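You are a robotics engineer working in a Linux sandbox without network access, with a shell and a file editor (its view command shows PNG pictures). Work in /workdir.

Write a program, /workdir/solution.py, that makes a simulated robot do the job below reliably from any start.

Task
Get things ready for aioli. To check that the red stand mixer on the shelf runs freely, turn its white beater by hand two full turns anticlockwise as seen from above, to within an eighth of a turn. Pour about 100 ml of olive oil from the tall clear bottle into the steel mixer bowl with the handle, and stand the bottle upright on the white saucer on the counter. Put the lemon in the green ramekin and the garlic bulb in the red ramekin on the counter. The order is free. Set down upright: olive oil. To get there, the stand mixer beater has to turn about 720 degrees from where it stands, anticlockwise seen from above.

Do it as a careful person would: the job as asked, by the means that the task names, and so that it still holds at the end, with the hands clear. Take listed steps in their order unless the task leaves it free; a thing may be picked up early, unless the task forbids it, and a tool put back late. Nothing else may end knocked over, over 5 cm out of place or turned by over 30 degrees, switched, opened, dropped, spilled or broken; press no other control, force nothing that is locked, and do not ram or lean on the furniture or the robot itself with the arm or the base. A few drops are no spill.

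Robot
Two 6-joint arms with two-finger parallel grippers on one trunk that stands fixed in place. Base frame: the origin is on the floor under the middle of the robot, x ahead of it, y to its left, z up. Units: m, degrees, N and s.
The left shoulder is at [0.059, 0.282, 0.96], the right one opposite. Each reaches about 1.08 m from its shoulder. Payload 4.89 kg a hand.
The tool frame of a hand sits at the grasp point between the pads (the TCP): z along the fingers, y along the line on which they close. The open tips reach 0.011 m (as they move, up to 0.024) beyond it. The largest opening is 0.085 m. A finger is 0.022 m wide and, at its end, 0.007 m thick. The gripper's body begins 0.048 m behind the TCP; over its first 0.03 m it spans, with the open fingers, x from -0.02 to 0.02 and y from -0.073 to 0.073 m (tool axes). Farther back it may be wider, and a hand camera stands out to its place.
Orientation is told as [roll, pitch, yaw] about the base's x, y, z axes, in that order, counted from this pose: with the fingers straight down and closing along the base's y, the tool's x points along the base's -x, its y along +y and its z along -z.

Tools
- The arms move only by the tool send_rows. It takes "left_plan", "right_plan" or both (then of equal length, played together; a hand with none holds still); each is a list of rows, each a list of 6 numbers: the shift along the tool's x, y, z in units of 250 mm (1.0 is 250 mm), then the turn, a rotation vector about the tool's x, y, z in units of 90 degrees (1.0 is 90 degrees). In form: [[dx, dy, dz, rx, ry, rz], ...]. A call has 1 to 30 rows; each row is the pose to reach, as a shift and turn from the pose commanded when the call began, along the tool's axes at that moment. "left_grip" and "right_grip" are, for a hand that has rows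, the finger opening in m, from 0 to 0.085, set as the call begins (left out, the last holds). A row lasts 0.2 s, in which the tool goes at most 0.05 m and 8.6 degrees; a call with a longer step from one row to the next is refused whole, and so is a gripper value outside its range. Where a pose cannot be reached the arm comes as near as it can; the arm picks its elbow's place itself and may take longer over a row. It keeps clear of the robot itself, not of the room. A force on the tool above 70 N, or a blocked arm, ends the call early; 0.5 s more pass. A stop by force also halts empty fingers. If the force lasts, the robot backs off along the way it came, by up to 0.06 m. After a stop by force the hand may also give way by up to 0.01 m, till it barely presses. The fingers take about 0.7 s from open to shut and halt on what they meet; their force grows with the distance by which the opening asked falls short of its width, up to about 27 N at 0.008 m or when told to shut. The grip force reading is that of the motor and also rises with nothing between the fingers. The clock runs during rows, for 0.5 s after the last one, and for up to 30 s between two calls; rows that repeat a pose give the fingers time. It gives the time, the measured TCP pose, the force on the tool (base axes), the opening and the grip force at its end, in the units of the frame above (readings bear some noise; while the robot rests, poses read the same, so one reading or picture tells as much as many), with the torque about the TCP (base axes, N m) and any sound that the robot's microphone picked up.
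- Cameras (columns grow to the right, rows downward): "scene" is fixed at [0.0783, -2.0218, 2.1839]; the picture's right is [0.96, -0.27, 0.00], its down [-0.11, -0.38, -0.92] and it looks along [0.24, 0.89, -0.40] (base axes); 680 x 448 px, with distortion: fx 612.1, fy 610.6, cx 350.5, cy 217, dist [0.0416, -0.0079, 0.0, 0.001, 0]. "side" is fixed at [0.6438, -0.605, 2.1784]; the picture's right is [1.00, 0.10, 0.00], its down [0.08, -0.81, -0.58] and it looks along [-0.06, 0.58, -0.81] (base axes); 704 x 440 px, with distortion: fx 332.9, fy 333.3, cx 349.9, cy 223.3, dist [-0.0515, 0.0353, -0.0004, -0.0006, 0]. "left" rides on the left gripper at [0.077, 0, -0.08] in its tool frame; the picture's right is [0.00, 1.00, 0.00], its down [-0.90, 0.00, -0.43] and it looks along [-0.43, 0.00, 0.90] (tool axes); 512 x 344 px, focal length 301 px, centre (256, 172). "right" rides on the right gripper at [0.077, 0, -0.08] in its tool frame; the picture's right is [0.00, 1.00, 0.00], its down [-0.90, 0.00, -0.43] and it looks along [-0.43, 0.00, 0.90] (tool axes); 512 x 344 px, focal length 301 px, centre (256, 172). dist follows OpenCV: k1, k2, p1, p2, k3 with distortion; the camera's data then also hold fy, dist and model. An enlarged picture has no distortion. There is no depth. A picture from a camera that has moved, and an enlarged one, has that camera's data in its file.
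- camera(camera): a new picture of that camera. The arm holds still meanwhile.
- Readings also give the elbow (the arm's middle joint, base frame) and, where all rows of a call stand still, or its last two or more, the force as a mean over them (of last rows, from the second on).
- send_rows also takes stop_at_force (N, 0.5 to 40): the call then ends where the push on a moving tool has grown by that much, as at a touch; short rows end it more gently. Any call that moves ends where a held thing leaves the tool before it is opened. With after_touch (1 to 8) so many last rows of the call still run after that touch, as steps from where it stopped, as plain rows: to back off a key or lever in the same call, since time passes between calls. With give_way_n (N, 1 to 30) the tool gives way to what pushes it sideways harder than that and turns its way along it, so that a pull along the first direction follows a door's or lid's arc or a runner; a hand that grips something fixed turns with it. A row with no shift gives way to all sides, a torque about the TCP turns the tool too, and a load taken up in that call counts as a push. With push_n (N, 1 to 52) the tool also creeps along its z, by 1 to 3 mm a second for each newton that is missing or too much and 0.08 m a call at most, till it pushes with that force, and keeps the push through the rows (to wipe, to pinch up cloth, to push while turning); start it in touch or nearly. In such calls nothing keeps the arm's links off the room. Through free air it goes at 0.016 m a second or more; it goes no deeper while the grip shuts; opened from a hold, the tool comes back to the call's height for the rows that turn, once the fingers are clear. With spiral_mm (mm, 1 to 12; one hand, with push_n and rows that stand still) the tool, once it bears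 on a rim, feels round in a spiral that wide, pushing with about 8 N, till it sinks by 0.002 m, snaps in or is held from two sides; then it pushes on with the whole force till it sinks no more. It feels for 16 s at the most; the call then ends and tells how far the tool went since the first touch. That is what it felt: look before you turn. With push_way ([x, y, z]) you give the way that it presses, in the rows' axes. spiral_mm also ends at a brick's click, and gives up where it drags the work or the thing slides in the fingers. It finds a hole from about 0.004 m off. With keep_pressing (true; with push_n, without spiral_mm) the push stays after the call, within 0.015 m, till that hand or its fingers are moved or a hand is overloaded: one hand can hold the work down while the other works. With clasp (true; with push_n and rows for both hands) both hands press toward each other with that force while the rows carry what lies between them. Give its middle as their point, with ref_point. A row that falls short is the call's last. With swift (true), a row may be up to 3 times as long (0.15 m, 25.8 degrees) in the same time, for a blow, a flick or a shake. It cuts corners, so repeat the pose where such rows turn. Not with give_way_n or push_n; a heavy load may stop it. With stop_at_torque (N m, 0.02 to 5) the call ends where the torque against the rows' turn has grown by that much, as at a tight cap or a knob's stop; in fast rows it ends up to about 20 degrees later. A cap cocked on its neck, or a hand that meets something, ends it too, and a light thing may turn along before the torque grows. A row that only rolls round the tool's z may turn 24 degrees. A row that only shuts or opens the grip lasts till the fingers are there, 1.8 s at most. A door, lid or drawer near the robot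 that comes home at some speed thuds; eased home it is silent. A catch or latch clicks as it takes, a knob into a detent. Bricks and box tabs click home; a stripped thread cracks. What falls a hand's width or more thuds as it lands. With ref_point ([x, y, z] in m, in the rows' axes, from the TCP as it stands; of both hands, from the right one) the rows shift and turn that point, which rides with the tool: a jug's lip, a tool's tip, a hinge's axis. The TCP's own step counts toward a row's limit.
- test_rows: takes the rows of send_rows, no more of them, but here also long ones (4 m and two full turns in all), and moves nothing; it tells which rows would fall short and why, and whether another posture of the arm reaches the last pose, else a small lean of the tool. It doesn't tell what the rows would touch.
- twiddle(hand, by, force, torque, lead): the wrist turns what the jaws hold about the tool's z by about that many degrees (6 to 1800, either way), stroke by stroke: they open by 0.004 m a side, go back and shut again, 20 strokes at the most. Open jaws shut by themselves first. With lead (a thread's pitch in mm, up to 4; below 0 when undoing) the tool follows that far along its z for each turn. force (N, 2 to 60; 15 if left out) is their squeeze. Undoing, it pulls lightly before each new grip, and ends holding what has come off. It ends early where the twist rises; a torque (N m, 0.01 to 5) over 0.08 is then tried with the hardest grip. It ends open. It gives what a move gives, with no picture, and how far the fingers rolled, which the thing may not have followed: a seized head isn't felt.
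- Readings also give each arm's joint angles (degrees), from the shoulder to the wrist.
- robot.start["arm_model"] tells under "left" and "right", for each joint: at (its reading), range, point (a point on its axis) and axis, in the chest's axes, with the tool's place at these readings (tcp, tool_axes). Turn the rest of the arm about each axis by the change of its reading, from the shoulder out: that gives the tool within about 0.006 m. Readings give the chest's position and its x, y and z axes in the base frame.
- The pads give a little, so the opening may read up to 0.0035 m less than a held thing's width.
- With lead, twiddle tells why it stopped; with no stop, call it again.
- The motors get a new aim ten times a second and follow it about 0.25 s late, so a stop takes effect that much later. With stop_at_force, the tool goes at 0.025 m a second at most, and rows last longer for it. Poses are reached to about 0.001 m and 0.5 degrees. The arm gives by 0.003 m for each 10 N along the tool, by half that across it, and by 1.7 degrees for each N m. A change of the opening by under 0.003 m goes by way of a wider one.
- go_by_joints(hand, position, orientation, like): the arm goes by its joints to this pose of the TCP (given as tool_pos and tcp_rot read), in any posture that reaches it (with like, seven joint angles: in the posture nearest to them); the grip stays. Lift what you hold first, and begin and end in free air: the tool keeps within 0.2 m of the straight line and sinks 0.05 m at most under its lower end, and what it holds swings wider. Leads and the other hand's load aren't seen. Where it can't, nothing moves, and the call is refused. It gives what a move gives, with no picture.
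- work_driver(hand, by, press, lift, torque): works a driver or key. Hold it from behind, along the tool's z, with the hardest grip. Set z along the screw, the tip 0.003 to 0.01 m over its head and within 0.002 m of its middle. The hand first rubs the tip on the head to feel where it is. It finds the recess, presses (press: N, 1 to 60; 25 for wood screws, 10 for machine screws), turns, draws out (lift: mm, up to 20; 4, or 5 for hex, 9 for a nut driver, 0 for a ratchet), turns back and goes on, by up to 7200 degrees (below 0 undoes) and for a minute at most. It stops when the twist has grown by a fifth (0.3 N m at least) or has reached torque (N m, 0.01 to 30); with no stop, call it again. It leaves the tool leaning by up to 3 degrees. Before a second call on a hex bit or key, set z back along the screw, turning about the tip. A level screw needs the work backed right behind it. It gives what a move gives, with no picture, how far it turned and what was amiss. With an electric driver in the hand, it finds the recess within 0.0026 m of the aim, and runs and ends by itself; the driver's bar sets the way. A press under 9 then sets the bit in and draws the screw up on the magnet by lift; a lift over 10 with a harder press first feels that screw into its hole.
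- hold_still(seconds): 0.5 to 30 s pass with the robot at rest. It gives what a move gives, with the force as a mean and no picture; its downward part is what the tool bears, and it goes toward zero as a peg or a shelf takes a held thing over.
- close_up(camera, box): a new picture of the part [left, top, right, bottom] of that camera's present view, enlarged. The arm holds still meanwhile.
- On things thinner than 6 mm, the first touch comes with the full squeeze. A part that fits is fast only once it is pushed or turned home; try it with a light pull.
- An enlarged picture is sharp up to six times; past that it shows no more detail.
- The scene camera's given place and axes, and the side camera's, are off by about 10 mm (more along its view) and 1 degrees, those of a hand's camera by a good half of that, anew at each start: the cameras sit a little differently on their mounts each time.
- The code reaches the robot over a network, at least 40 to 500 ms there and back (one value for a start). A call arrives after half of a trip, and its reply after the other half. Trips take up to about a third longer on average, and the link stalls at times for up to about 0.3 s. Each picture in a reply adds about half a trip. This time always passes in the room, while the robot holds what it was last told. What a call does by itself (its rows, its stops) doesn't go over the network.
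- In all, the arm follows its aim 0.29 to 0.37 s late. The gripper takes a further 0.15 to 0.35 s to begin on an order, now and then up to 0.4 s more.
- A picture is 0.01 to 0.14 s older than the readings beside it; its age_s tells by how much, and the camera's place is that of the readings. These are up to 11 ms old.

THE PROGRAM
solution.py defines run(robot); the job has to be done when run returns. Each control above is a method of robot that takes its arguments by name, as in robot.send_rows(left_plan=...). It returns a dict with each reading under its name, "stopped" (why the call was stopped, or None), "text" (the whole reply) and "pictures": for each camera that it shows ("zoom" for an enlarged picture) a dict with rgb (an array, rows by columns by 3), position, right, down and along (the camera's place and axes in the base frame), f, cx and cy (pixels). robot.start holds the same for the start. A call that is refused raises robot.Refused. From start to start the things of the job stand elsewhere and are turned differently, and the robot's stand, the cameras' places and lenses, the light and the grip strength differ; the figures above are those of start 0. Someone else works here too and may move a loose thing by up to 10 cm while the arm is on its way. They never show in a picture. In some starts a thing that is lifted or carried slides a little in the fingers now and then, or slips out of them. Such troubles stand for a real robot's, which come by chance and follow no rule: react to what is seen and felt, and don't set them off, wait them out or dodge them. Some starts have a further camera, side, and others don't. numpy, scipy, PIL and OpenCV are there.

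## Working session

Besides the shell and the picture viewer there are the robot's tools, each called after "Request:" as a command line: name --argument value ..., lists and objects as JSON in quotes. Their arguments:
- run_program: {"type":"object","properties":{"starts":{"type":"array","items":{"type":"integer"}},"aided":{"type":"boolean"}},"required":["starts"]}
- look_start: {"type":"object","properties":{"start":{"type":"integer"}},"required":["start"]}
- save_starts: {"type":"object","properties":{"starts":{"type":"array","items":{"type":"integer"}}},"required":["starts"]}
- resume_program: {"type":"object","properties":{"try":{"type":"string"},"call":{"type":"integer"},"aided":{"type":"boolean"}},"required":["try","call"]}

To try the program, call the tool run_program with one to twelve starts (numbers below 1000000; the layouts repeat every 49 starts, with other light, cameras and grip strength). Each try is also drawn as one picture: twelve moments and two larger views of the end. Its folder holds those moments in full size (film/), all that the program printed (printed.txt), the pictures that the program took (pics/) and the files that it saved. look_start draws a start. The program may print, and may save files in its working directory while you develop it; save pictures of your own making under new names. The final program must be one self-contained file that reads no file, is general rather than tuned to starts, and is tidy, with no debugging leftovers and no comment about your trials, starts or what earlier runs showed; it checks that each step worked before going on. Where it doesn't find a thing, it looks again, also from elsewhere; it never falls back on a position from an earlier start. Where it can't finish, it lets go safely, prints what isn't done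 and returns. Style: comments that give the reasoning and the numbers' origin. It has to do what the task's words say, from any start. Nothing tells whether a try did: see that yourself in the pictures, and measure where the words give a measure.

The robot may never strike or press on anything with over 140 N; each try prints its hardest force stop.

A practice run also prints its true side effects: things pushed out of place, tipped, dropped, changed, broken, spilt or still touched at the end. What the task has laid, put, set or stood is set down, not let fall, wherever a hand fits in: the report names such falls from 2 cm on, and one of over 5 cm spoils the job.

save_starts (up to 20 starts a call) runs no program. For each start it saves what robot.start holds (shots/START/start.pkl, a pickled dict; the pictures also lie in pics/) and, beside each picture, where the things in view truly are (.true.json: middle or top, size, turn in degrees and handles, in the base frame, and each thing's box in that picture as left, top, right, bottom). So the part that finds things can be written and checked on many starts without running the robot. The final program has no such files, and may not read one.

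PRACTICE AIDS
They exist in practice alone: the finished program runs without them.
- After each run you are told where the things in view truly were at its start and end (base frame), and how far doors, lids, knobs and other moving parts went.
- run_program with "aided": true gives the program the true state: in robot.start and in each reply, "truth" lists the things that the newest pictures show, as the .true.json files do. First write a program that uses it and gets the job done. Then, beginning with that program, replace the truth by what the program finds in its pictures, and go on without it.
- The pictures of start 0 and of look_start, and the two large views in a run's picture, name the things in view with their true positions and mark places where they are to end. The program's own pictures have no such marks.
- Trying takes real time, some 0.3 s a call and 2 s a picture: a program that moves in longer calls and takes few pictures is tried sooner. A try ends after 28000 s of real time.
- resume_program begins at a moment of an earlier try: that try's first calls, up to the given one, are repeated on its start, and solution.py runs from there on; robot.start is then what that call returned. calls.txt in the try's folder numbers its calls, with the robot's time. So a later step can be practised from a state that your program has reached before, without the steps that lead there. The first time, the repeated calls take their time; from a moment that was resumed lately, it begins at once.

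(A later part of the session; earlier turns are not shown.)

```bash
cd /workdir; cat dev/parts/p2_vision.py
```

```text
# --------------------------------------------------------------------------------- seeing
class View:
    """A picture with its camera: where points appear in it, and where the robot hides them."""

    def __init__(self, picture, world, hand=None):
        self.hand, self.rgb, self.cache = hand, picture["rgb"], {}
        # Pixel numbers count from the middle of the first pixel here, not from its corner.
        self.focal = np.array([picture["f"], picture.get("fy", picture["f"])])
        self.middle = np.array([picture["cx"], picture["cy"]]) - 0.5
        if "dist" in picture:
            lens = np.array([[self.focal[0], 0, self.middle[0]], [0, self.focal[1], self.middle[1]], [0, 0, 1]])
            self.rgb = cv2.undistort(self.rgb, lens, np.array(picture["dist"]))
        self.given = np.array(picture["position"]), np.array([picture[k] for k in ("right", "down", "along")])
        self.balls = [(p, r) for h in HANDS for a, b, r in world.body(h)[:8 if h == hand else None]
                      for p in np.linspace(a, b, int(np.linalg.norm(b - a) / r) + 2)]
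        self.balls += [(p, r) for a, b, r in MAST for p in np.linspace(a, b, 15)]
        if hand:
            own = hand_balls(world.opening[hand])[4:]
            if world.load[hand] is not None:
                own = np.vstack([own, world.load[hand]])
            in_camera = (own[:, :3] - CAMERA_IN_TOOL) @ CAMERA_AXES.T
            self.balls += zip(self.given[0] + in_camera @ self.given[1], own[:, 3] + 0.003)
        self.mount(world.mounts.get(hand, np.zeros(6)))

    def mount(self, error):
        """Correct the camera's place by a shift and a rotation vector along its own axes."""
        position, axes = self.given
        self.eye = position + error[:3] @ axes
        self.axes = Rotation.from_rotvec(error[3:]).as_matrix().T @ axes
        rays = self.rays(4)
        centres = np.array([p for p, r in self.balls]) - self.eye
        radii = np.array([r for p, r in self.balls])
        along = rays @ centres.T
        self.free = ~((along > 0) & (dot(centres, centres) - along ** 2 < radii ** 2)).any(-1)

    def rays(self, step):
        """Unit rays through the middles of blocks of step by step pixels."""
        rows, columns = (np.arange(n // step) * step + (step - 1) / 2 for n in self.rgb.shape[:2])
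        flat = (np.stack(np.meshgrid(columns, rows), -1) - self.middle) / self.focal
        return unit(flat @ self.axes[:2] + self.axes[2])

    def project(self, points):
        """Pixels (column, row) of points, and whether the picture shows what is there."""
        local = (points - self.eye) @ self.axes.T
        pixels = local[..., :2] / np.maximum(local[..., 2:], 1e-3) * self.focal + self.middle
        block = np.clip(pixels / 4, 0, np.array(self.free.shape[::-1]) - 1).astype(int)
        inside = ((pixels > 2) & (pixels < np.array(self.rgb.shape[1::-1]) - 3)).all(-1)
        return pixels, inside & (local[..., 2] > 0.02) & self.free[block[..., 1], block[..., 0]]

    def edges(self, blur):
        """Edges as vectors of up to unit length at twice their direction, so that sides don't count."""
        if blur not in self.cache:
            # Logarithms make a step independent of the exposure; the 12 keeps the grain of dark parts down.
            logs = cv2.GaussianBlur(np.log(self.rgb + np.float32(12)), (0, 0), 0.7)
            down, across = np.gradient(logs, axis=(0, 1))
            xx, xy, yy = (cv2.GaussianBlur((a * b).mean(2), (0, 0), 0.7)
                          for a, b in ((across, across), (across, down), (down, down)))
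            field = np.dstack([yy - xx, -2 * xy]) / (xx + yy + 0.06 ** 2)[..., None]
            self.cache[blur] = cv2.GaussianBlur(field, (0, 0), blur) if blur else field
        return self.cache[blur]

    def share(self, colour):
        """For each pixel, from 0 to 1, how well it keeps within a colour's least and most tones."""
        key = tuple(colour)
        if key not in self.cache:
            seen = tones(cv2.GaussianBlur(self.rgb, (0, 0), 1))
            beyond = (seen - np.clip(seen, *np.float32(colour))) / np.float32([0.3, 0.05, 0.12])
            self.cache[key] = cv2.GaussianBlur(np.exp(-dot(beyond, beyond)), (0, 0), 1)
        return self.cache[key]


def sample(image, pixels):
    flat = pixels.reshape(-1, pixels.shape[-2], 2).astype(np.float32)
    return cv2.remap(image, flat, None, cv2.INTER_LINEAR).reshape(pixels.shape[:-1] + image.shape[2:])


def along_edges(field, a, b):
    """How well short strokes from pixels a to pixels b lie along a picture's edges (-1 to 1)."""
    x, y = np.moveaxis(b - a, -1, 0)
    edge = sample(field, (a + b) / 2)
    return (edge[..., 0] * (x * x - y * y) + edge[..., 1] * 2 * x * y) / (x * x + y * y + 1e-9)


def strokes(corners, count):
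    """The starts and ends of short strokes along straight lines between pairs of corners."""
    corners = np.asarray(corners, float)
    points = np.linspace(corners[:, 0], corners[:, 1], count + 1)
    return np.array([points[:-1].reshape(-1, 3), points[1:].reshape(-1, 3)])


def optimise(score, start, spread, rounds=8, count=200):
    """Parameters near start with the best score, which takes many at once (cross-entropy method)."""
    rng = np.random.default_rng(0)
    mean, scatter = np.asarray(start, float), np.diag(np.square(spread))
    for _ in range(rounds):
        tries = np.vstack([mean, rng.multivariate_normal(mean, scatter, count)])
        best = tries[np.argsort(score(tries))[-count // 10:]]
        mean, scatter = best.mean(0), 0.15 * scatter + np.cov(best.T)
    return mean


# The edges of an open finger's pad that its camera sees, in the tool frame.
PAD_EDGES = 0.001 * np.array([
    [(10.5, 50, -25), (10.5, 50, 7.6)], [(10.5, 44, -25), (10.5, 44, 7.6)], [(10.6, 44.5, -25.9), (10.6, 49.5, -25.9)],
    [(9.4, 43.5, 10.9), (9.4, 49, 10.9)], [(6.4, 42.5, 11.6), (-7.6, 42.5, 11.5)], [(-11.5, 42.5, 6.5), (-11.5, 42.5, -19.5)]])


def find_mount(views):
    """How a hand's camera sits off its given place, from the open fingers in its pictures."""
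    pads = (strokes(np.vstack([PAD_EDGES, PAD_EDGES * [1, -1, 1]]), 8) - CAMERA_IN_TOOL) @ CAMERA_AXES.T
    doubt = np.array([0.004, 0.004, 0.009, *rad([0.4, 0.4, 0.4])])  # as stated for these cameras

    def score(errors, field):
        local = (pads[:, None] - errors[:, None, :3]) @ Rotation.from_rotvec(errors[:, 3:]).as_matrix()
        pixels = local[..., :2] / local[..., 2:] * views[0].focal + views[0].middle
        return along_edges(field, *pixels).mean(-1) - 0.002 * ((errors / doubt) ** 2).sum(-1)

    error = np.zeros(6)
    for blur, share in ((2.5, 1.2), (0, 0.3)):
        # What lies behind the fingers differs from picture to picture and averages out.
        field = np.mean([view.edges(blur) for view in views], 0)
        error = optimise(lambda errors: score(errors, field), error, share * doubt, 14, 1000)
    return error


# Flat faces of the furniture (u, u, v, v, z, z) with their usual colours. A later one covers an earlier.
ROOM_FACES = [
    ((-9, 9, -9, 9, 0, 0), (45, 39, 32)),  # floor
    ((-9, 9, 0.315, 0.315, 0, 3), (46, 33, 21)),  # brick wall
    ((-1.15, 0, 0.315, 0.315, 1.0, 3), (9, 12, 12)),  # window frame
    ((-1.04, -0.2, 0.315, 0.315, 1.06, 3), (47, 52, 38)),  # sash
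    ((-0.98, -0.27, 0.315, 0.315, 1.13, 3), (110, 130, 145)),  # glass
    ((-0.39, -0.39, -3, 1, 0, COUNTER_Z), (78, 46, 20)),  # cabinets
    ((*COUNTER_U, -3, 1, COUNTER_Z, COUNTER_Z), (30, 27, 20)),
    *(((*sink, COUNTER_Z, COUNTER_Z), (85, 80, 66)) for sink in SINKS),
    ((0.26, 0.26, -3, 1, COUNTER_Z, 3), (65, 57, 29)),  # tiles
    ((SHELF_U, SHELF_U, -3, 1, SHELF_Z, 3), (78, 49, 28)),  # open shelves
    *(((SHELF_U, SHELF_U, *bar), (130, 80, 40))  # their lowest board and their posts
      for bar in ((-3, 1, SHELF_Z, 1.39), (-0.41, -0.283, SHELF_Z, 3), (-1.33, -1.21, SHELF_Z, 3)))]


def tones(rgb):
    """Colours as (brightness, redness, blueness): logarithms, to which exposure and colour cast only add."""
    red, green, blue = np.moveaxis(np.log(np.asarray(rgb, np.float32) + 6), -1, 0)
    return np.stack([(red + green) / 2, red - green, blue - green], -1)


def faces_seen(stands, eye, rays):
    """For each of the robot's possible stands in the room (u, v, heading), the face that each ray meets."""
    rotations = turn(UP, stands[:, 2]).astype(np.float32)
    eyes = (rotations @ eye + stands * [1, 1, 0]).astype(np.float32).T[..., None]
    rays = np.moveaxis(rotations @ rays.T.astype(np.float32), 1, 0)
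    nearest, face = np.full(rays.shape[1:], np.inf, np.float32), np.zeros(rays.shape[1:], int)
    for index, (box, _) in enumerate(ROOM_FACES):
        low, high = np.float32(box[::2]), np.float32(box[1::2])
        normal = np.argmin(high - low)
        with np.errstate(divide="ignore", invalid="ignore"):
            far = (low[normal] - eyes[normal]) / rays[normal]
            hit = (far > 0) & (far <= nearest)
            for axis in {0, 1, 2} - {normal}:
                at = eyes[axis] + far * rays[axis]
                hit &= (at > low[axis]) & (at < high[axis])
        nearest[hit], face[hit] = far[hit], index
    return face


def find_room(views, near=None):
    """The robot's stand in the room (u, v, heading) from which the furniture looks as in the pictures."""
    rng = np.random.default_rng(0)
    weight = np.float32([1, 3, 2])  # shade changes the brightness far more than the hue
    expected = tones([colour for _, colour in ROOM_FACES]) * weight
    probes = []
    for view in views:
        small = cv2.resize(view.rgb, view.free.shape[::-1], interpolation=cv2.INTER_AREA)
        order = rng.permutation(view.free.sum())
        probes.append((view.eye, view.rays(4)[view.free][order], tones(small[view.free][order]) * weight))

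    def score(stands, count):
        total = 0
        for eye, rays, seen in probes:
            misfit = seen[:count] - expected[faces_seen(stands, eye, rays[:count])]
            misfit -= misfit.mean(1, keepdims=True)
            total -= np.log(1 + dot(misfit, misfit) / 0.5).mean(1)  # forgiving: much is not in the model
        return total

    if near is None:
        # Anywhere on the floor from which the counter can be reached, facing any way.
        stands = rng.uniform([-1.3, -1.3, -np.pi], [-0.5, 0.2, np.pi], (8000, 3))
        scores = np.concatenate([score(part, 400) for part in np.split(stands, 40)])
        rough = np.array([optimise(lambda s: score(s, 400), stand, [0.08, 0.08, 0.08], 5, 100)
                          for stand in stands[np.argsort(scores)[-6:]]])
        near = rough[np.argmax(score(rough, 4000))]
    return optimise(lambda s: score(s, 4000), near, [0.03, 0.03, 0.025], 7, 100)


# A thing's looks are curves, each a function of the places tried (x, y, z of its foot, heading)
# and of the camera's place. Points that are NaN do not show from there.
def ring(height, radius, arc=180):
    """A level circle, or the part of it within so many degrees of the side that faces the camera."""
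    def curve(at, eye):
        facing = np.arctan2(eye[1] - at[:, 1:2], eye[0] - at[:, :1])
        return at[:, None, :3] + height * UP + radius * level(facing + rad(np.linspace(-arc, arc, arc // 5 + 1)))
    return curve


def flank(profile, side, share=1.0):
    """One side of a round body's outline, or a line at that share of its width."""
    height = np.linspace(profile[0][0], profile[-1][0], 17)
    radius = np.interp(height, *np.transpose(profile))

    def curve(at, eye):
        x, y, z = (eye - at[:, :3]).T[..., None]
        with np.errstate(invalid="ignore"):  # where the line of sight is a tangent
            aside = np.arccos((radius + np.gradient(radius, height) * (z - height)) / np.hypot(x, y))
        return at[:, None, :3] + height[:, None] * UP + share * radius[:, None] * level(np.arctan2(y, x) + side * aside)
    return curve


def oval(height, half_axes, share=1.0):
    """The outline of an ellipsoid that lies along its heading: that of a unit ball, stretched."""
    def curve(at, eye):
        stretch, centre = turn(UP, at[:, 3]) * half_axes, at[:, :3] + height * UP
        sight = np.linalg.solve(stretch, (eye - centre)[..., None])[:, None, :, 0]
        squared, across = dot(sight, sight)[..., None], unit(np.cross(sight, [0.01, 1, 0]))
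        around = np.linspace(0, 2 * np.pi, 37)[:, None]
        circle = np.cos(around) * across + np.sin(around) * np.cross(unit(sight), across)
        return centre[:, None] + share * (sight / squared + np.sqrt(1 - 1 / squared) * circle) @ np.swapaxes(stretch, 1, 2)
    return curve


def wire(corners, aside):
    """A line beside a wire that is bent at these corners (along the heading, height) in an upright plane."""
    length = np.concatenate([[0], np.cumsum(np.linalg.norm(np.diff(corners, axis=0), axis=1))])
    out, height = (np.interp(np.arange(0, length[-1], 0.006), length, c)[:, None] for c in np.transpose(corners))

    def curve(at, eye):
        middle = at[:, None, :3] + out * level(at[:, 3:]) + height * UP
        return middle + aside * unit(np.cross(np.gradient(middle, axis=1), middle - eye))
    return curve


# The least and the most of each tone, as measured in pictures of these things.
YELLOW, WHITE = [(4.7, 0.08, -4), (6, 0.28, -1.1)], [(4.7, 0.0, -0.26), (6, 0.12, 0.02)]
GREEN, RED = [(3.4, -0.4, -2.5), (5, -0.15, -0.7)], [(3, 0.75, -0.4), (5.2, 4, 0.3)]
BEIGE, STEEL = [(4.1, 0.17, -0.65), (5.3, 0.33, -0.34)], [(3.8, 0.0, -0.2), (5.5, 0.15, 0.06)]
OIL, ENAMEL = [(4.3, -0.02, -0.55), (5.1, 0.11, -0.23)], [(5, -0.03, -0.12), (6, 0.1, 0.1)]
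EDGE = None
LEMON, GARLIC = (0.0285, (0.039, 0.029, 0.029)), (0.0155, (0.028, 0.028, 0.021))
BELLY = [(0.015, 0.0345), (0.105, 0.0345)]
WING = np.array([(0, 1.564), (0.035, 1.561), (0.047, 1.557), (0.052, 1.548), (0.052, 1.505), (0.047, 1.491), (0, 1.456)])
WIRE_RADIUS = 0.0042


def ramekin(colour, wrong):
    wall, rim = ring(0.03, 0.045, 60), ring(0.051, 0.0445)
    return [(ring(0.052, 0.046), EDGE, 0.2), (ring(0.052, 0.042), EDGE, 0.2), (ring(0.004, 0.0445, 80), EDGE, 0.1),
            (wall, colour, 0.25), (rim, colour, 0.25), (ring(0.052, 0.035), BEIGE, 0.2), (wall, wrong, -0.3), (rim, wrong, -0.3)]


LOOKS = {  # curve, what lies along it, weight (below 0 where that colour should have ended)
    "saucer": [(ring(0.024, SAUCER_RADIUS), EDGE, 0.5), (ring(0.022, 0.073), WHITE, 0.35),
               (ring(0.013, 0.035), WHITE, 0.15), (ring(0.024, 0.105), WHITE, -0.4)],
    "lemon": [(oval(*LEMON), EDGE, 0.4), (oval(*LEMON, 0.8), YELLOW, 0.4), (oval(*LEMON, 0.4), YELLOW, 0.2),
              (oval(*LEMON, 1.25), YELLOW, -0.4)],
    "green ramekin": ramekin(GREEN, RED),
    "red ramekin": ramekin(RED, GREEN),
    "garlic": [(oval(*GARLIC), EDGE, 0.5), (oval(*GARLIC, 0.8), WHITE, 0.4), (oval(*GARLIC, 0.4), WHITE, 0.25),
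               (oval(*GARLIC, 1.25), WHITE, -0.35), (oval(*GARLIC, 1.7), WHITE, -0.2)],
    "bowl": [(ring(0.149, BOWL_RADIUS), EDGE, 0.9), (ring(0.149, 0.088), STEEL, 0.2), (ring(0.149, 0.112), STEEL, -0.1)],
    "bottle": [(ring(0.002, 0.034, 80), EDGE, 0.2)] + [
        part for side in (1, -1) for part in (
            (flank(BOTTLE_PROFILE[:6], side), EDGE, 0.3), (flank(BELLY, side, 0.6), OIL, 0.2),
            (flank(BELLY, side, 1.35), OIL, -0.15))],
    "beater": [part for corners, weight in ((WING, 0.2), (WING * [-1, 1], 0.2), (WING[[0, -1]], 0.1)) for part in (
        (wire(corners, 0), ENAMEL, weight), (wire(corners, WIRE_RADIUS), EDGE, weight / 2),
        (wire(corners, -WIRE_RADIUS), EDGE, weight / 2))]}


def likeness(name, view, at, slack):
    """How much the picture looks like the thing at each place (up to about 1), and the share of it in view.

    slack is how far off (m) the places may be.
    """
    blur = int(np.clip(0.6 * slack * view.focal[0] / np.linalg.norm(at[:, :3].mean(0) - view.eye), 0, 4))
    total, shown, whole = 0, 0, 0
    for curve, what, weight in LOOKS[name]:
        pixels, seen = view.project(np.nan_to_num(curve(at, view.eye), nan=9))
        if what is EDGE:
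            seen = seen[:, 1:] & seen[:, :-1]
            value = along_edges(view.edges(blur), pixels[:, :-1], pixels[:, 1:]) * (1 + 0.25 * blur)
        else:
            value = sample(view.share(what), pixels)
        total += weight * (value * seen).mean(1)
        shown += max(weight, 0) * seen.mean(1)
        whole += max(weight, 0)
    return total, shown / whole


def find_thing(name, views, places):
    """(likeness, place and heading) of a thing in these pictures. The places to try lie some 10 mm apart."""
    def score(at, slack):
        totals, shares = np.sum([likeness(name, view, at, slack) for view in views], 0)
        return totals / (shares + 0.15)  # a glimpse proves less than a full view

    step = {"lemon": 90, "beater": 10}.get(name, 180)  # between the headings tried; the rest is round
    at = np.vstack([np.column_stack([places, np.full(len(places), h)]) for h in rad(np.arange(0, 180, step))])
    rough = np.concatenate([score(part, 0.005) for part in np.array_split(at, len(at) // 1000 + 1)])
    results = []
    for _ in range(3):
        best = at[np.argmax(rough)]
        rough[(np.linalg.norm(at[:, :3] - best[:3], axis=1) < 0.03) & (abs(wrap(at[:, 3] - best[3], np.pi)) < rad(2 * step))] = -1
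        for slack in (0.005, 0.0015):
            best = optimise(lambda tries: score(tries, slack), best, slack * np.array([1, 1, 0, 2 * step]), 6, 60)
        results.append((score(best[None], 0.0015)[0], best))
    return max(results, key=lambda result: result[0])


def find_pitch(view, p, axes):
    """The angle by which the fingers at this pose dip against the bottle that they hold, to within 4 degrees.

    The hand's own camera sees the bottle below the grip. The nearer the foot swings to it, the
    farther apart the two flanks appear.
    """
    pitch, radius = rad(np.arange(-15, 45))[:, None, None], BELLY[0][1]
    along = -np.cos(pitch) * axes[:, 0] - np.sin(pitch) * axes[:, 2]
    middle = p + SHORT_OF_AXIS * axes[:, 2] + np.linspace(-0.07, -0.02, 21)[:, None] * along
    sight = np.cross(np.cross(along, view.eye - middle), along)
    toward, near = unit(sight), radius / np.linalg.norm(sight, axis=-1, keepdims=True)
    score = 0
    for side in (1, -1):
        pixels, _ = view.project(middle + radius * (near * toward + side * np.sqrt(1 - near ** 2) * np.cross(along, toward)))
        score += along_edges(view.edges(2), pixels[:, :-1], pixels[:, 1:]).mean(1)
    return pitch.ravel()[np.argmax(score)]


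def around(centre, radius):
    """Places 10 mm apart on a level disc."""
    x, y = mesh(*[np.arange(-radius, radius + 0.001, 0.01)] * 2)
    return centre + np.stack([x, y, 0 * x], -1)[np.hypot(x, y) < radius + 0.005]
```

```bash
cd /workdir; cat dev/parts/p3_driver.py; sed -n 1,260p dev/parts/p4_job.py
```

```text
# --------------------------------------------------------------------------------- moving
FREE_GAP = 0.03  # kept from everything on the way through free air
# An idle arm leans back, its hand short of the counter and its camera on it.
RESTING = rad([0, -48, 115, 107, 90, 0])


class Driver:
    """Moves the arms and keeps the world's record of them up to date."""

    def __init__(self, robot, world):
        self.robot, self.world = robot, world
        self.rng = np.random.default_rng(0)
        self.readings = {}
        self.note(robot.start)
        # Rows count from the pose last commanded, not from the measured one.
        self.commanded = {hand: self.pose(hand) for hand in HANDS}
        self.rest = {}
        world.opening = {hand: min(self.width(hand), OPEN) for hand in HANDS}

    def note(self, reply):
        self.readings.update(reply)
        for hand in HANDS:
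            self.world.joints[hand] = rad(np.delete(self.readings[hand + "_joint angles"], 2))
        return reply

    def pose(self, hand):
        rotation = Rotation.from_euler("xyz", self.readings[hand + "_tcp_rot"], degrees=True)
        return np.array(self.readings[hand + "_tool_pos"]), rotation.as_matrix() @ FINGERS_DOWN

    def width(self, hand):
        return self.readings[hand + "_gripper_width"]

    def squeeze(self, hand):
        """The fingers' force on what is between them. Shut on nothing, the motor reads high too."""
        return self.readings[hand + "_finger_force"] * (self.width(hand) > 0.008)

    def send(self, hand, positions, axes, **options):
        """Play tool poses as rows. Returns why they were stopped, or None."""
        for i in range(0, len(positions), 30):
            p0, axes0 = self.commanded[hand]
            p, a = positions[i:i + 30], axes[i:i + 30]
            rows = np.hstack([(p - p0) @ axes0 / 0.25,
                              Rotation.from_matrix(axes0.T @ a).as_rotvec() / (np.pi / 2)])
            try:
                reply = self.note(self.robot.send_rows(**{hand + "_plan": rows.tolist()}, **options))
            except self.robot.Refused as refusal:
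                raise Stuck(f"a move was refused: {refusal}") from refusal
            self.commanded[hand] = p[-1], a[-1]
            reached, reached_axes = self.pose(hand)
            # The bottle's weight bends the arm by 2 mm and half a degree; more is a changed command.
            if (reply["stopped"] or np.linalg.norm(reached - p[-1]) > 0.005
                    or Rotation.from_matrix(a[-1].T @ reached_axes).magnitude() > rad(2)):
                self.commanded[hand] = reached, reached_axes
            if reply["stopped"]:
                return reply["stopped"]
        return None

    def follow(self, hand, positions, axes, pace=1.0, **options):
        """Go along closely spaced poses, at a share of the top pace, easing in and out."""
        p0, axes0 = self.commanded[hand]
        t = np.linspace(0, 1, 400)[:, None]  # straight to the first of them
        swing = Rotation.from_matrix(axes0.T @ axes[0]).as_rotvec()
        positions = np.vstack([p0 + t * (positions[0] - p0), positions])
        axes = np.vstack([axes0 @ Rotation.from_rotvec(t * swing).as_matrix(), axes])
        angles = Rotation.from_matrix(np.swapaxes(axes[:-1], 1, 2) @ axes[1:]).magnitude()
        # A row may go 0.05 m and 8.6 degrees; the rest is left for the spacing of the poses.
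        steps = np.maximum(np.linalg.norm(np.diff(positions, axis=0), axis=1) / 0.04, angles / rad(6.5))
        length = np.concatenate([[0], np.cumsum(steps)]) / pace
        count = int(np.ceil(length[-1])) + 2
        share = np.cumsum(np.minimum(np.minimum(np.arange(count), np.arange(count)[::-1]) + 0.5, 2))
        rows = np.searchsorted(length, length[-1] * share / share[-1] - 1e-9)
        rows[-1] = len(positions) - 1
        return self.send(hand, positions[rows], axes[rows], **options)

    def line(self, hand, p, axes=None, pace=1.0, **options):
        """Go straight to a pose. Returns why it was stopped, or None."""
        return self.follow(hand, p[None], (self.commanded[hand][1] if axes is None else axes)[None], pace, **options)

    def shift(self, hand, by, pace=1.0, **options):
        return self.line(hand, self.commanded[hand][0] + by, None, pace, **options)

    def grip(self, hand, opening):
        """Set the fingers and wait for them: they take up to 0.75 s to begin and 0.7 s to travel."""
        p, axes = self.commanded[hand]
        self.send(hand, np.array([p] * 6), np.array([axes] * 6), **{hand + "_grip": float(opening)})
        self.world.opening[hand] = float(np.clip(self.width(hand), 0, OPEN))
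        return self.width(hand)

    def travel(self, hand, start, goal, joints_of, draw, weight, pace, skip=()):
        """Plan and go a free way between two states, which joints_of turns into joints."""
        ends = np.array([start, goal])
        at_ends = self.world.gap(hand, joints_of(ends), skip) - 0.004
        for margin in (FREE_GAP, 0.015, 0.006):

            def is_free(states):
                # Where an end lies close to something, the gap may open up gradually.
                away = np.linalg.norm((states[:, None] - ends) * weight, axis=2)
                needed = np.minimum(margin, (at_ends + 0.1 * away).min(1))
                return self.world.gap(hand, joints_of(states), skip) >= np.maximum(needed, -0.05)

            path = find_path(start, goal, is_free, draw, weight, self.rng)
            if path is not None:
                break
        else:
            raise NoWay(f"the {hand} arm finds no free way")
        q = joints_of(densify(path, weight))
        positions, axes, _ = forward(hand, q[~np.isnan(q[:, 0])])
        stopped = self.follow(hand, positions, axes, pace)
        if stopped:
            raise Stuck(stopped)
        if np.linalg.norm(self.pose(hand)[0] - positions[-1]) > 0.015:
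            raise Stuck(f"the {hand} arm fell short of its goal")

    def go(self, hand, q, pace=1.0, skip=()):
        """Take a free way to these joints."""
        self.travel(hand, self.world.joints[hand], q, lambda states: states,
                    lambda: self.rng.uniform(JOINT_LOW, JOINT_HIGH), JOINT_WEIGHT, pace, skip)

    def withdraw(self, hand):
        """If a hand starts down among the things, draw it back level over the counter's edge."""
        if self.width(hand) < OPEN - 0.005 and self.grip(hand, OPEN) < OPEN - 0.005:
            raise Stuck(f"the {hand} hand is caught in something, which any move would drag along")
        p, axes = self.commanded[hand]
        if p[2] < COUNTER_Z + BOTTLE_HEIGHT:
            way = p - np.arange(0, 0.2, 0.01)[:, None] * level(self.world.yaw)
            gap = self.world.gap(hand, inverse(hand, way, np.broadcast_to(axes, (len(way), 3, 3))))
            self.grip(hand, 0.0)
            self.line(hand, way[np.argmax(np.minimum(gap, FREE_GAP))], pace=0.1)
            self.grip(hand, OPEN)

    def choose_rests(self):
        """For each arm, the roomy posture nearest to the usual resting one."""
        for hand in HANDS:
            q = RESTING + self.rng.normal(0, 1, (600, 6)) * np.linspace(0, 0.4, 600)[:, None]
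            q = np.clip(q, JOINT_LOW, JOINT_HIGH)
            cost = np.linalg.norm((q - RESTING) * JOINT_WEIGHT, axis=1) - 10 * np.minimum(self.world.gap(hand, q), 0.05)
            self.rest[hand] = q[np.argmin(cost)]

    def park(self, hand):
        if np.abs(self.world.joints[hand] - self.rest[hand]).max() > rad(3):
            self.go(hand, self.rest[hand])

    def gap_alone(self, hand, q, *args, **options):
        """The gap for these joints once the other arm is at rest."""
        idle = other(hand)
        kept, self.world.joints[idle] = self.world.joints[idle], self.rest[idle]
        gaps = self.world.gap(hand, q, *args, **options)
        self.world.joints[idle] = kept
        return gaps

    def viewpoint(self, hand, target, size, distance, elevation, skip=(), unlike=()):
        """(cost, joints) of the best place to look at a ball of this size around a target from.

        distance and elevation are ranges for the camera; unlike are earlier places of a camera,
        from whose lines of sight this one should differ.
        """
        count = 8000
        rise = rad(self.rng.uniform(*elevation, count))[:, None]
        back = np.cos(rise) * level(self.rng.uniform(-np.pi, np.pi, count)) + np.sin(rise) * UP
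        eye = target + self.rng.uniform(*distance, count)[:, None] * back
        y = unit(np.cross(back, self.rng.normal(size=(count, 3))))
        # The angle from the fingers' direction to the middle of what they, or a fruit, leave free of the picture.
        aim = rad(17 if self.world.load[hand] is None else 8)
        axes = tool_axes(y, -np.cos(aim) * back - np.sin(aim) * np.cross(y, back))
        q = inverse(hand, eye - axes @ CAMERA_IN_TOOL, axes)
        keep = np.flatnonzero(~np.isnan(q[:, 0]))[:1500]
        if not len(keep):
            return np.inf, None
        q, eye, back = q[keep], eye[keep], back[keep]
        alone = self.world.load[other(hand)] is None  # else the other arm stays where it is
        gap = (self.gap_alone if alone else self.world.gap)(hand, q)
        t = np.linspace(0.15, 0.85, 12)
        sight = eye[:, None] + t[:, None] * (target - eye)[:, None]
        clear = self.world.distance(sight, tuple(skip) + ("unknown",))
        if not alone:
            clear = np.minimum(clear, self.world.to_robot(sight, hand))
        hidden = np.clip(1 - (clear / (size * t)).min(1), 0, 2)
        cost = (0.5 * np.linalg.norm((q - self.world.joints[hand]) * JOINT_WEIGHT, axis=1) + strain(q)
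                + hidden + 20 * np.maximum(0.04 - gap, 0) + np.linalg.norm(eye - target, axis=1))
        for earlier in unlike:
            cost += 2 * np.maximum(rad(35) - np.arccos(np.clip(back @ unit(earlier - target), -1, 1)), 0)
        cost[gap < 0.02] = np.inf
        return cost.min(), q[np.argmin(cost)]


def strain(q):
    """A cost that is 0 in the middle of the joints' ranges and reaches 0.3 at an end."""
    room = np.minimum(q - JOINT_LOW, JOINT_HIGH - q).min(-1)
    return np.nan_to_num(0.3 * np.maximum(1 - room / rad(20), 0), nan=9)


# -------------------------------------------------------------------------------- the job
# For each thing: the height of its middle, the radius of a ball around it, and the likeness from which
# on it counts as found (between that of a clear view and that of the best look-alike in the kitchen).
SIGHTS = {"saucer": (0.89, 0.09, 0.55), "lemon": (0.898, 0.045, 0.5), "green ramekin": (0.91, 0.05, 0.5),
          "red ramekin": (0.91, 0.05, 0.5), "bowl": (0.98, 0.11, 0.55), "garlic": (0.893, 0.035, 0.66),
          "bottle": (1.0, 0.1, 0.62)}
MOVED = 0.12  # someone may move a thing by 0.1 m
UNMOVED = 0.012  # two looks at a thing agree better than this
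FRUIT_WAIST = {"lemon": 0.0285, "garlic": 0.021}  # height over the counter at which the pads meet it
# A lemon is crushed by about 30 N, and weighs 1 N. Each 3 mm less of opening (the least change that
# the fingers make directly) add some 8 N, so steps up to the first force over this stay well between.
FRUIT_SQUEEZE, SQUEEZE_STEP = 7.0, 0.0031
FRUIT_AHEAD = 0.005  # of the TCP: the tips then reach 13 mm past its widest part
HOVER, OVER_CUP = 0.09, 0.06  # how far from a grip, and from letting go, the last picture is taken
IN_CUP = {"lemon": YELLOW, "garlic": [(4.2, 0.0, -0.3), (6, 0.15, 0.02)]}  # white is duller down there
LEMON_SLOPE = rad(55)  # tipped so far, it is 67 mm across, and the ramekin 81 mm inside

BEATER_RADIUS = WING[:, 0].max()
BEATER_PUSH_Z = 1.553  # a fingertip (22 mm tall) at this height meets the top wire all along
STROKE_END = rad(316)
TIP_WIDTH = 0.016  # of the two shut fingers

GRIP_HEIGHT = 0.085  # over the bottle's foot: on its straight part, near its centre of mass
LIFT = 0.07  # before and after carrying: its foot clears the saucer even if it has slid down by 0.04 m
PITCHES, LEAST_PITCH = rad([22, 29]), rad(12)  # of the fingers on it; below the least, the hand meets the counter
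OIL_WEIGHT = 0.00091 * 9.81  # N per ml
OIL_WANTED = 100
SAFE_TILT = rad(55)  # the oil begins to run at about 95 degrees
POUR_TILT = rad(110)  # past 104 degrees the bottle's shoulder drains, however little is left
FLOW, FLOW_DOUBT = 3.8, 0.6  # ml/s through the spout at that tilt, by weight
TIPPING_TIME = 1.5  # s of full flow that tipping in and out again is worth
WEIGHT_NOISE = 0.16  # N, of the mean force over one second
# The spout's height at each tilt: as low as lets the bottle's shoulder clear the bowl's rim.
SPOUT_Z = (rad([55, 75, 95, 115]), [1.21, 1.14, 1.085, 1.055])


def stroke_path(angles):
    """Where the fingertips' middle goes (ahead, aside of the axis) to bring a wing to these angles.

    The angles count anticlockwise from the fingers' direction. Up to 180 degrees the side of the
    finger sweeps the wing's outer wire along; from there on its end pushes the wing away, first
    with its right corner and past 270 degrees with its left one.
    """
    wing = np.stack([np.cos(angles), np.sin(angles)], -1)
    behind = WIRE_RADIUS * np.stack([np.sin(angles), -np.cos(angles)], -1)
    sweep = BEATER_RADIUS * wing + [0.014, WIRE_RADIUS + TIP_WIDTH / 2]
    corner = np.interp(angles, rad([255, 285]), [TIP_WIDTH / 2, -TIP_WIDTH / 2])
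    radius = np.interp(angles, rad([255, 285]), [0.038, 0.029])
    push = radius[:, None] * wing + behind + corner[:, None] * [0, 1]
    return np.where((angles <= np.pi)[:, None], sweep, push)


def bottle_axes(heading, pitch, lean=(0.0, 0.0)):
    """Tool axes that hold the bottle from the side, camera below, the fingers pitched down.

    lean tilts the bottle's top by an angle that is split into ahead and to the left.
    """
    tipped = Rotation.from_rotvec(np.reshape(np.asarray(lean) @ [[0, 1, 0], [-1, 0, 0]], (-1, 3))).as_matrix()
    upright = tool_axes(np.array([0.0, 1.0, 0.0]), np.array([np.cos(pitch), 0, -np.sin(pitch)]))
    return turn(UP, heading) @ tipped.reshape(np.shape(lean)[:-1] + (3, 3)) @ upright


def side_grip(foot, heading):
    """The TCP on a standing bottle."""
    return foot + GRIP_HEIGHT * UP - SHORT_OF_AXIS * level(heading)


def bottle_poses(states, pitch):
    """TCP and tool axes for states of the held bottle: (x, y, z, heading, lean ahead, lean left)."""
    return states[..., :3], bottle_axes(states[..., 3], pitch, states[..., 4:])


def bottle_state(p, axes, pitch):
    """The state of the held bottle for a TCP and tool axes."""
    whole = axes @ bottle_axes(0.0, pitch).T
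    heading = np.arctan2(whole[1, 0] - whole[0, 1], whole[0, 0] + whole[1, 1])
    x, y, _ = Rotation.from_matrix(turn(UP, -heading) @ whole).as_rotvec()
    return np.array([*p, heading, y, -x])


def bottle_balls(pitch):
    """The held bottle as balls in the tool frame."""
    heights = np.array([0.03, 0.065, 0.1, 0.135, 0.17, 0.205, 0.245, 0.275, 0.3])
    radii = [0.04, 0.037, 0.037, 0.032, 0.025, 0.017, 0.019, 0.008, 0.008]
    return np.column_stack([np.outer(heights - GRIP_HEIGHT, UP) @ bottle_axes(0.0, pitch), radii])


def pour_states(bowl, heading, swing, short, tilt):
    """States with the spout over the bowl, short of its middle, tilted swing to the heading's left."""
    heading, swing, short, tilt = np.broadcast_arrays(heading, swing, short, tilt)
    toward = level(heading + swing)
    spout = bowl * [1, 1, 0] - short[..., None] * toward + np.interp(tilt, *SPOUT_Z)[..., None] * UP
    along = np.sin(tilt)[..., None] * toward + np.cos(tilt)[..., None] * UP
    return np.concatenate([spout - (BOTTLE_HEIGHT - GRIP_HEIGHT) * along,
                           heading[..., None], tilt[..., None] * level(swing)[..., :2]], -1)


def merit(gap, q, enough):
    """How good a run of poses (first axis) is: its least gap, up to enough, less its strain."""
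    return np.minimum(gap.min(0), enough) - 0.02 * strain(q).max(0)


class Cook:
    """The steps of the job."""

    def __init__(self, robot):
        self.robot = robot
        self.world = World()
        self.arms = Driver(robot, self.world)
        self.finger_views = {hand: [] for hand in HANDS}
        self.lemon_heading = 0.0
        self.turned = None  # the beater's angle in the room, counted on through the turns
        self.beater_goal = None
        self.held = None  # (hand, name, TCP, tool axes) of the last grip, until it lets go
        self.pitch = 0.0  # of the fingers on the bottle
        self.weighings, self.flow, self.run_time = [], FLOW, 0.0

    # ------------------------------------------------------------------------- looking
    def picture(self, hand, reply=None):
        """A hand camera's view. The first ones with open fingers also tell how the camera is mounted."""
        view = View((reply or self.robot.camera(camera=hand))["pictures"][hand], self.world, hand)
        views = self.finger_views[hand]
        if len(views) < 6 and self.arms.width(hand) > OPEN - 0.001:
            views.append(view)
            if len(views) % 2 == 0:
                self.world.mounts[hand] = find_mount(views)
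                for earlier in views:
                    earlier.mount(self.world.mounts[hand])
        return view

    def look(self, target, size, distance, elevation, hands, skip=(), unlike=()):
        """Bring a hand's camera to a good place and take a picture of the target; None if there is no such place."""
        options = {hand: self.arms.viewpoint(hand, target, size, distance, elevation, skip, unlike) for hand in hands}
        for hand in sorted((h for h in hands if np.isfinite(options[h][0])), key=lambda h: options[h][0]):
            with contextlib.suppress(NoWay):
                if self.world.load[other(hand)] is None:
                    self.arms.park(other(hand))
                self.arms.go(hand, options[hand][1])
                return self.picture(hand)
        return None

    def look_at(self, name, hands, earlier=(), wider=0.0):
        height, size, _ = SIGHTS[name]
        target, unlike = self.world.things[name] * [1, 1, 0] + height * UP, [view.eye for view in earlier]
        # The fingers leave some 17 degrees free around the aim, which sets the least distance.
        nearest = min(max(0.22, 3.6 * (size + wider)), 0.5)
        elevation = (20, 60) if name == "bottle" else (45, 90)
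        return (self.look(target, size, (nearest, nearest + 0.14), elevation, hands, (name,), unlike)
                or self.look(target, size, (nearest, 0.8), (15, 90), hands, (name,), unlike))

    def counter(self, step):
        """A grid of places on the part of the counter that an arm may reach."""
        u, v = np.meshgrid(np.arange(-0.4, 0.25, step), np.arange(-1.05, 0.29, step))
        return self.world.to_base(np.stack([u, v, 0 * u + COUNTER_Z], -1))

    def survey(self, hands, views=(), most=9):
        """Add pictures to these until every part of the counter is in two of them."""
        views, cells = list(views), self.counter(0.04) + 0.03 * UP
        untried = np.ones(cells.shape[:2])
        for _ in range(most):
            count = sum((view.project(cells)[1] & (np.linalg.norm(cells - view.eye, axis=-1) < 0.8) for view in views),
                        np.zeros(untried.shape, int))
            lacking = ndimage.gaussian_filter(np.choose(np.minimum(count, 2), [1.0, 0.3, 0.0]), 2.5, mode="constant")
            best = np.unravel_index(np.argmax(lacking * untried), untried.shape)
            if lacking[best] < 0.17:
                break
            untried[np.linalg.norm(cells - cells[best], axis=-1) < 0.1] = 0
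            view = self.look(cells[best], 0.1, (0.42, 0.6), (50, 90), hands)
            views += [view] if view else []
        return views

    def search(self, name, views, places):
        """(likeness, place and heading) of a thing, among the places that nothing else takes up."""
        places = places.reshape(-1, 3)
        vacant = self.world.distance(places + 0.02 * UP, (name, "counter", "unknown")) > 0.008
        return find_thing(name, views, places[vacant]) if views and vacant.any() else (-1.0, np.append(places[0], 0))

    def record(self, name, at):
        self.world.things[name] = at[:3]
        if name == "lemon":
            self.lemon_heading = at[3]

    def recognise(self, name, views, within=np.inf):
        """Whether these pictures show the thing within so far of its last place; if so, note the new one."""
        last = self.world.things[name]
        near, at = find_thing(name, views, around(last, 0.01))
        # Most likely it has stayed, so a poorer likeness will do there.
        near += 0.12 * (np.linalg.norm(at[:3] - last) < UNMOVED)
        best, at = max((near, at), self.search(name, views, around(last, MOVED)), key=lambda found: found[0])
        found = best > SIGHTS[name][2] and np.linalg.norm(at[:3] - last) < within
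        if found:
            self.record(name, at)
        return found

    def locate(self, name, *hands):
        """Look for a thing where it was, then from farther off and other sides, then all over the counter."""
        views = []
        needed = 2 if name == "bottle" else 1  # one picture leaves the distance of clear glass in doubt
        for attempt in range(needed + 2 if name in self.world.things else 0):
            view = self.look_at(name, hands, views, MOVED * (attempt >= needed))
            views += [view] if view else []
            if view and len(views) >= needed and self.recognise(name, views[-2:]):
                return
        likeness, at = self.search(name, self.survey(hands), self.counter(0.01))
        self.record(name, at)
        if likeness < SIGHTS[name][2]:
            views = [view for view in [self.look_at(name, hands)] if view]
            if not (views and self.recognise(name, views)):
                del self.world.things[name]
                raise Stuck(f"the {name} is nowhere to be seen on the counter")

    def approach(self, name, hand, go):
        """Call go, which plans and goes to a pose close to a thing, until a picture from there shows the thing in place.

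        Returns the planned TCP and axes, the TCP shifted by what that last picture corrects.
        """
        trusted = False
        for _ in range(6):
            planned, heading = self.world.things[name], self.lemon_heading
            p, axes = go()
            if self.recognise(name, [self.picture(hand)], UNMOVED) or trusted:
                if abs(wrap(self.lemon_heading - heading, np.pi)) < rad(15):
                    return p + self.world.things[name] - planned, axes
            else:
                # Either it has been moved, or the hand or its load hides it from here.
                self.locate(name, hand)
                trusted = np.linalg.norm(self.world.things[name] - planned) < UNMOVED
        raise Stuck(f"the {name} does not stay where it is seen")

    def find_all(self):
        """Find the room, and then the things on the counter."""
        start = self.robot.start
        fixed = [View(picture, self.world) for camera, picture in start["pictures"].items() if camera not in HANDS]
        views = [self.picture(hand, start) for hand in HANDS]
        stand = find_room(fixed + views)
        self.world.stand_at(stand)
        for hand in HANDS:
            self.arms.withdraw(hand)
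        # So far the room may be 5 cm off. The arm that is farther from the furniture takes the next
        # pictures alone, which bring that down to 1 cm; the other stays where it is known to be free.
        self.arms.rest = dict(self.world.joints)
        roomy = max(HANDS, key=lambda hand: self.world.distance(np.array(start[hand + "_elbow"]), ("unknown",)))
        for hands, most, doubt in (((roomy,), 3, 0.01), (HANDS, 8, 0.0)):
            views = self.survey(hands, views, most)
            stand = find_room(fixed + views, stand)
            self.world.stand_at(stand)
            self.world.doubt = doubt
            self.arms.choose_rests()
        doubtful = []
        for name in SIGHTS:
            likeness, at = self.search(name, views, self.counter(0.01))
            self.record(name, at)
            # The arms come down among the tall things only once a look of its own has shown each.
            if likeness < SIGHTS[name][2] or name in ("bottle", "bowl"):
                doubtful.append(name)
        for name in doubtful:
            try:
                self.locate(name, *HANDS)
            except Stuck as trouble:
```

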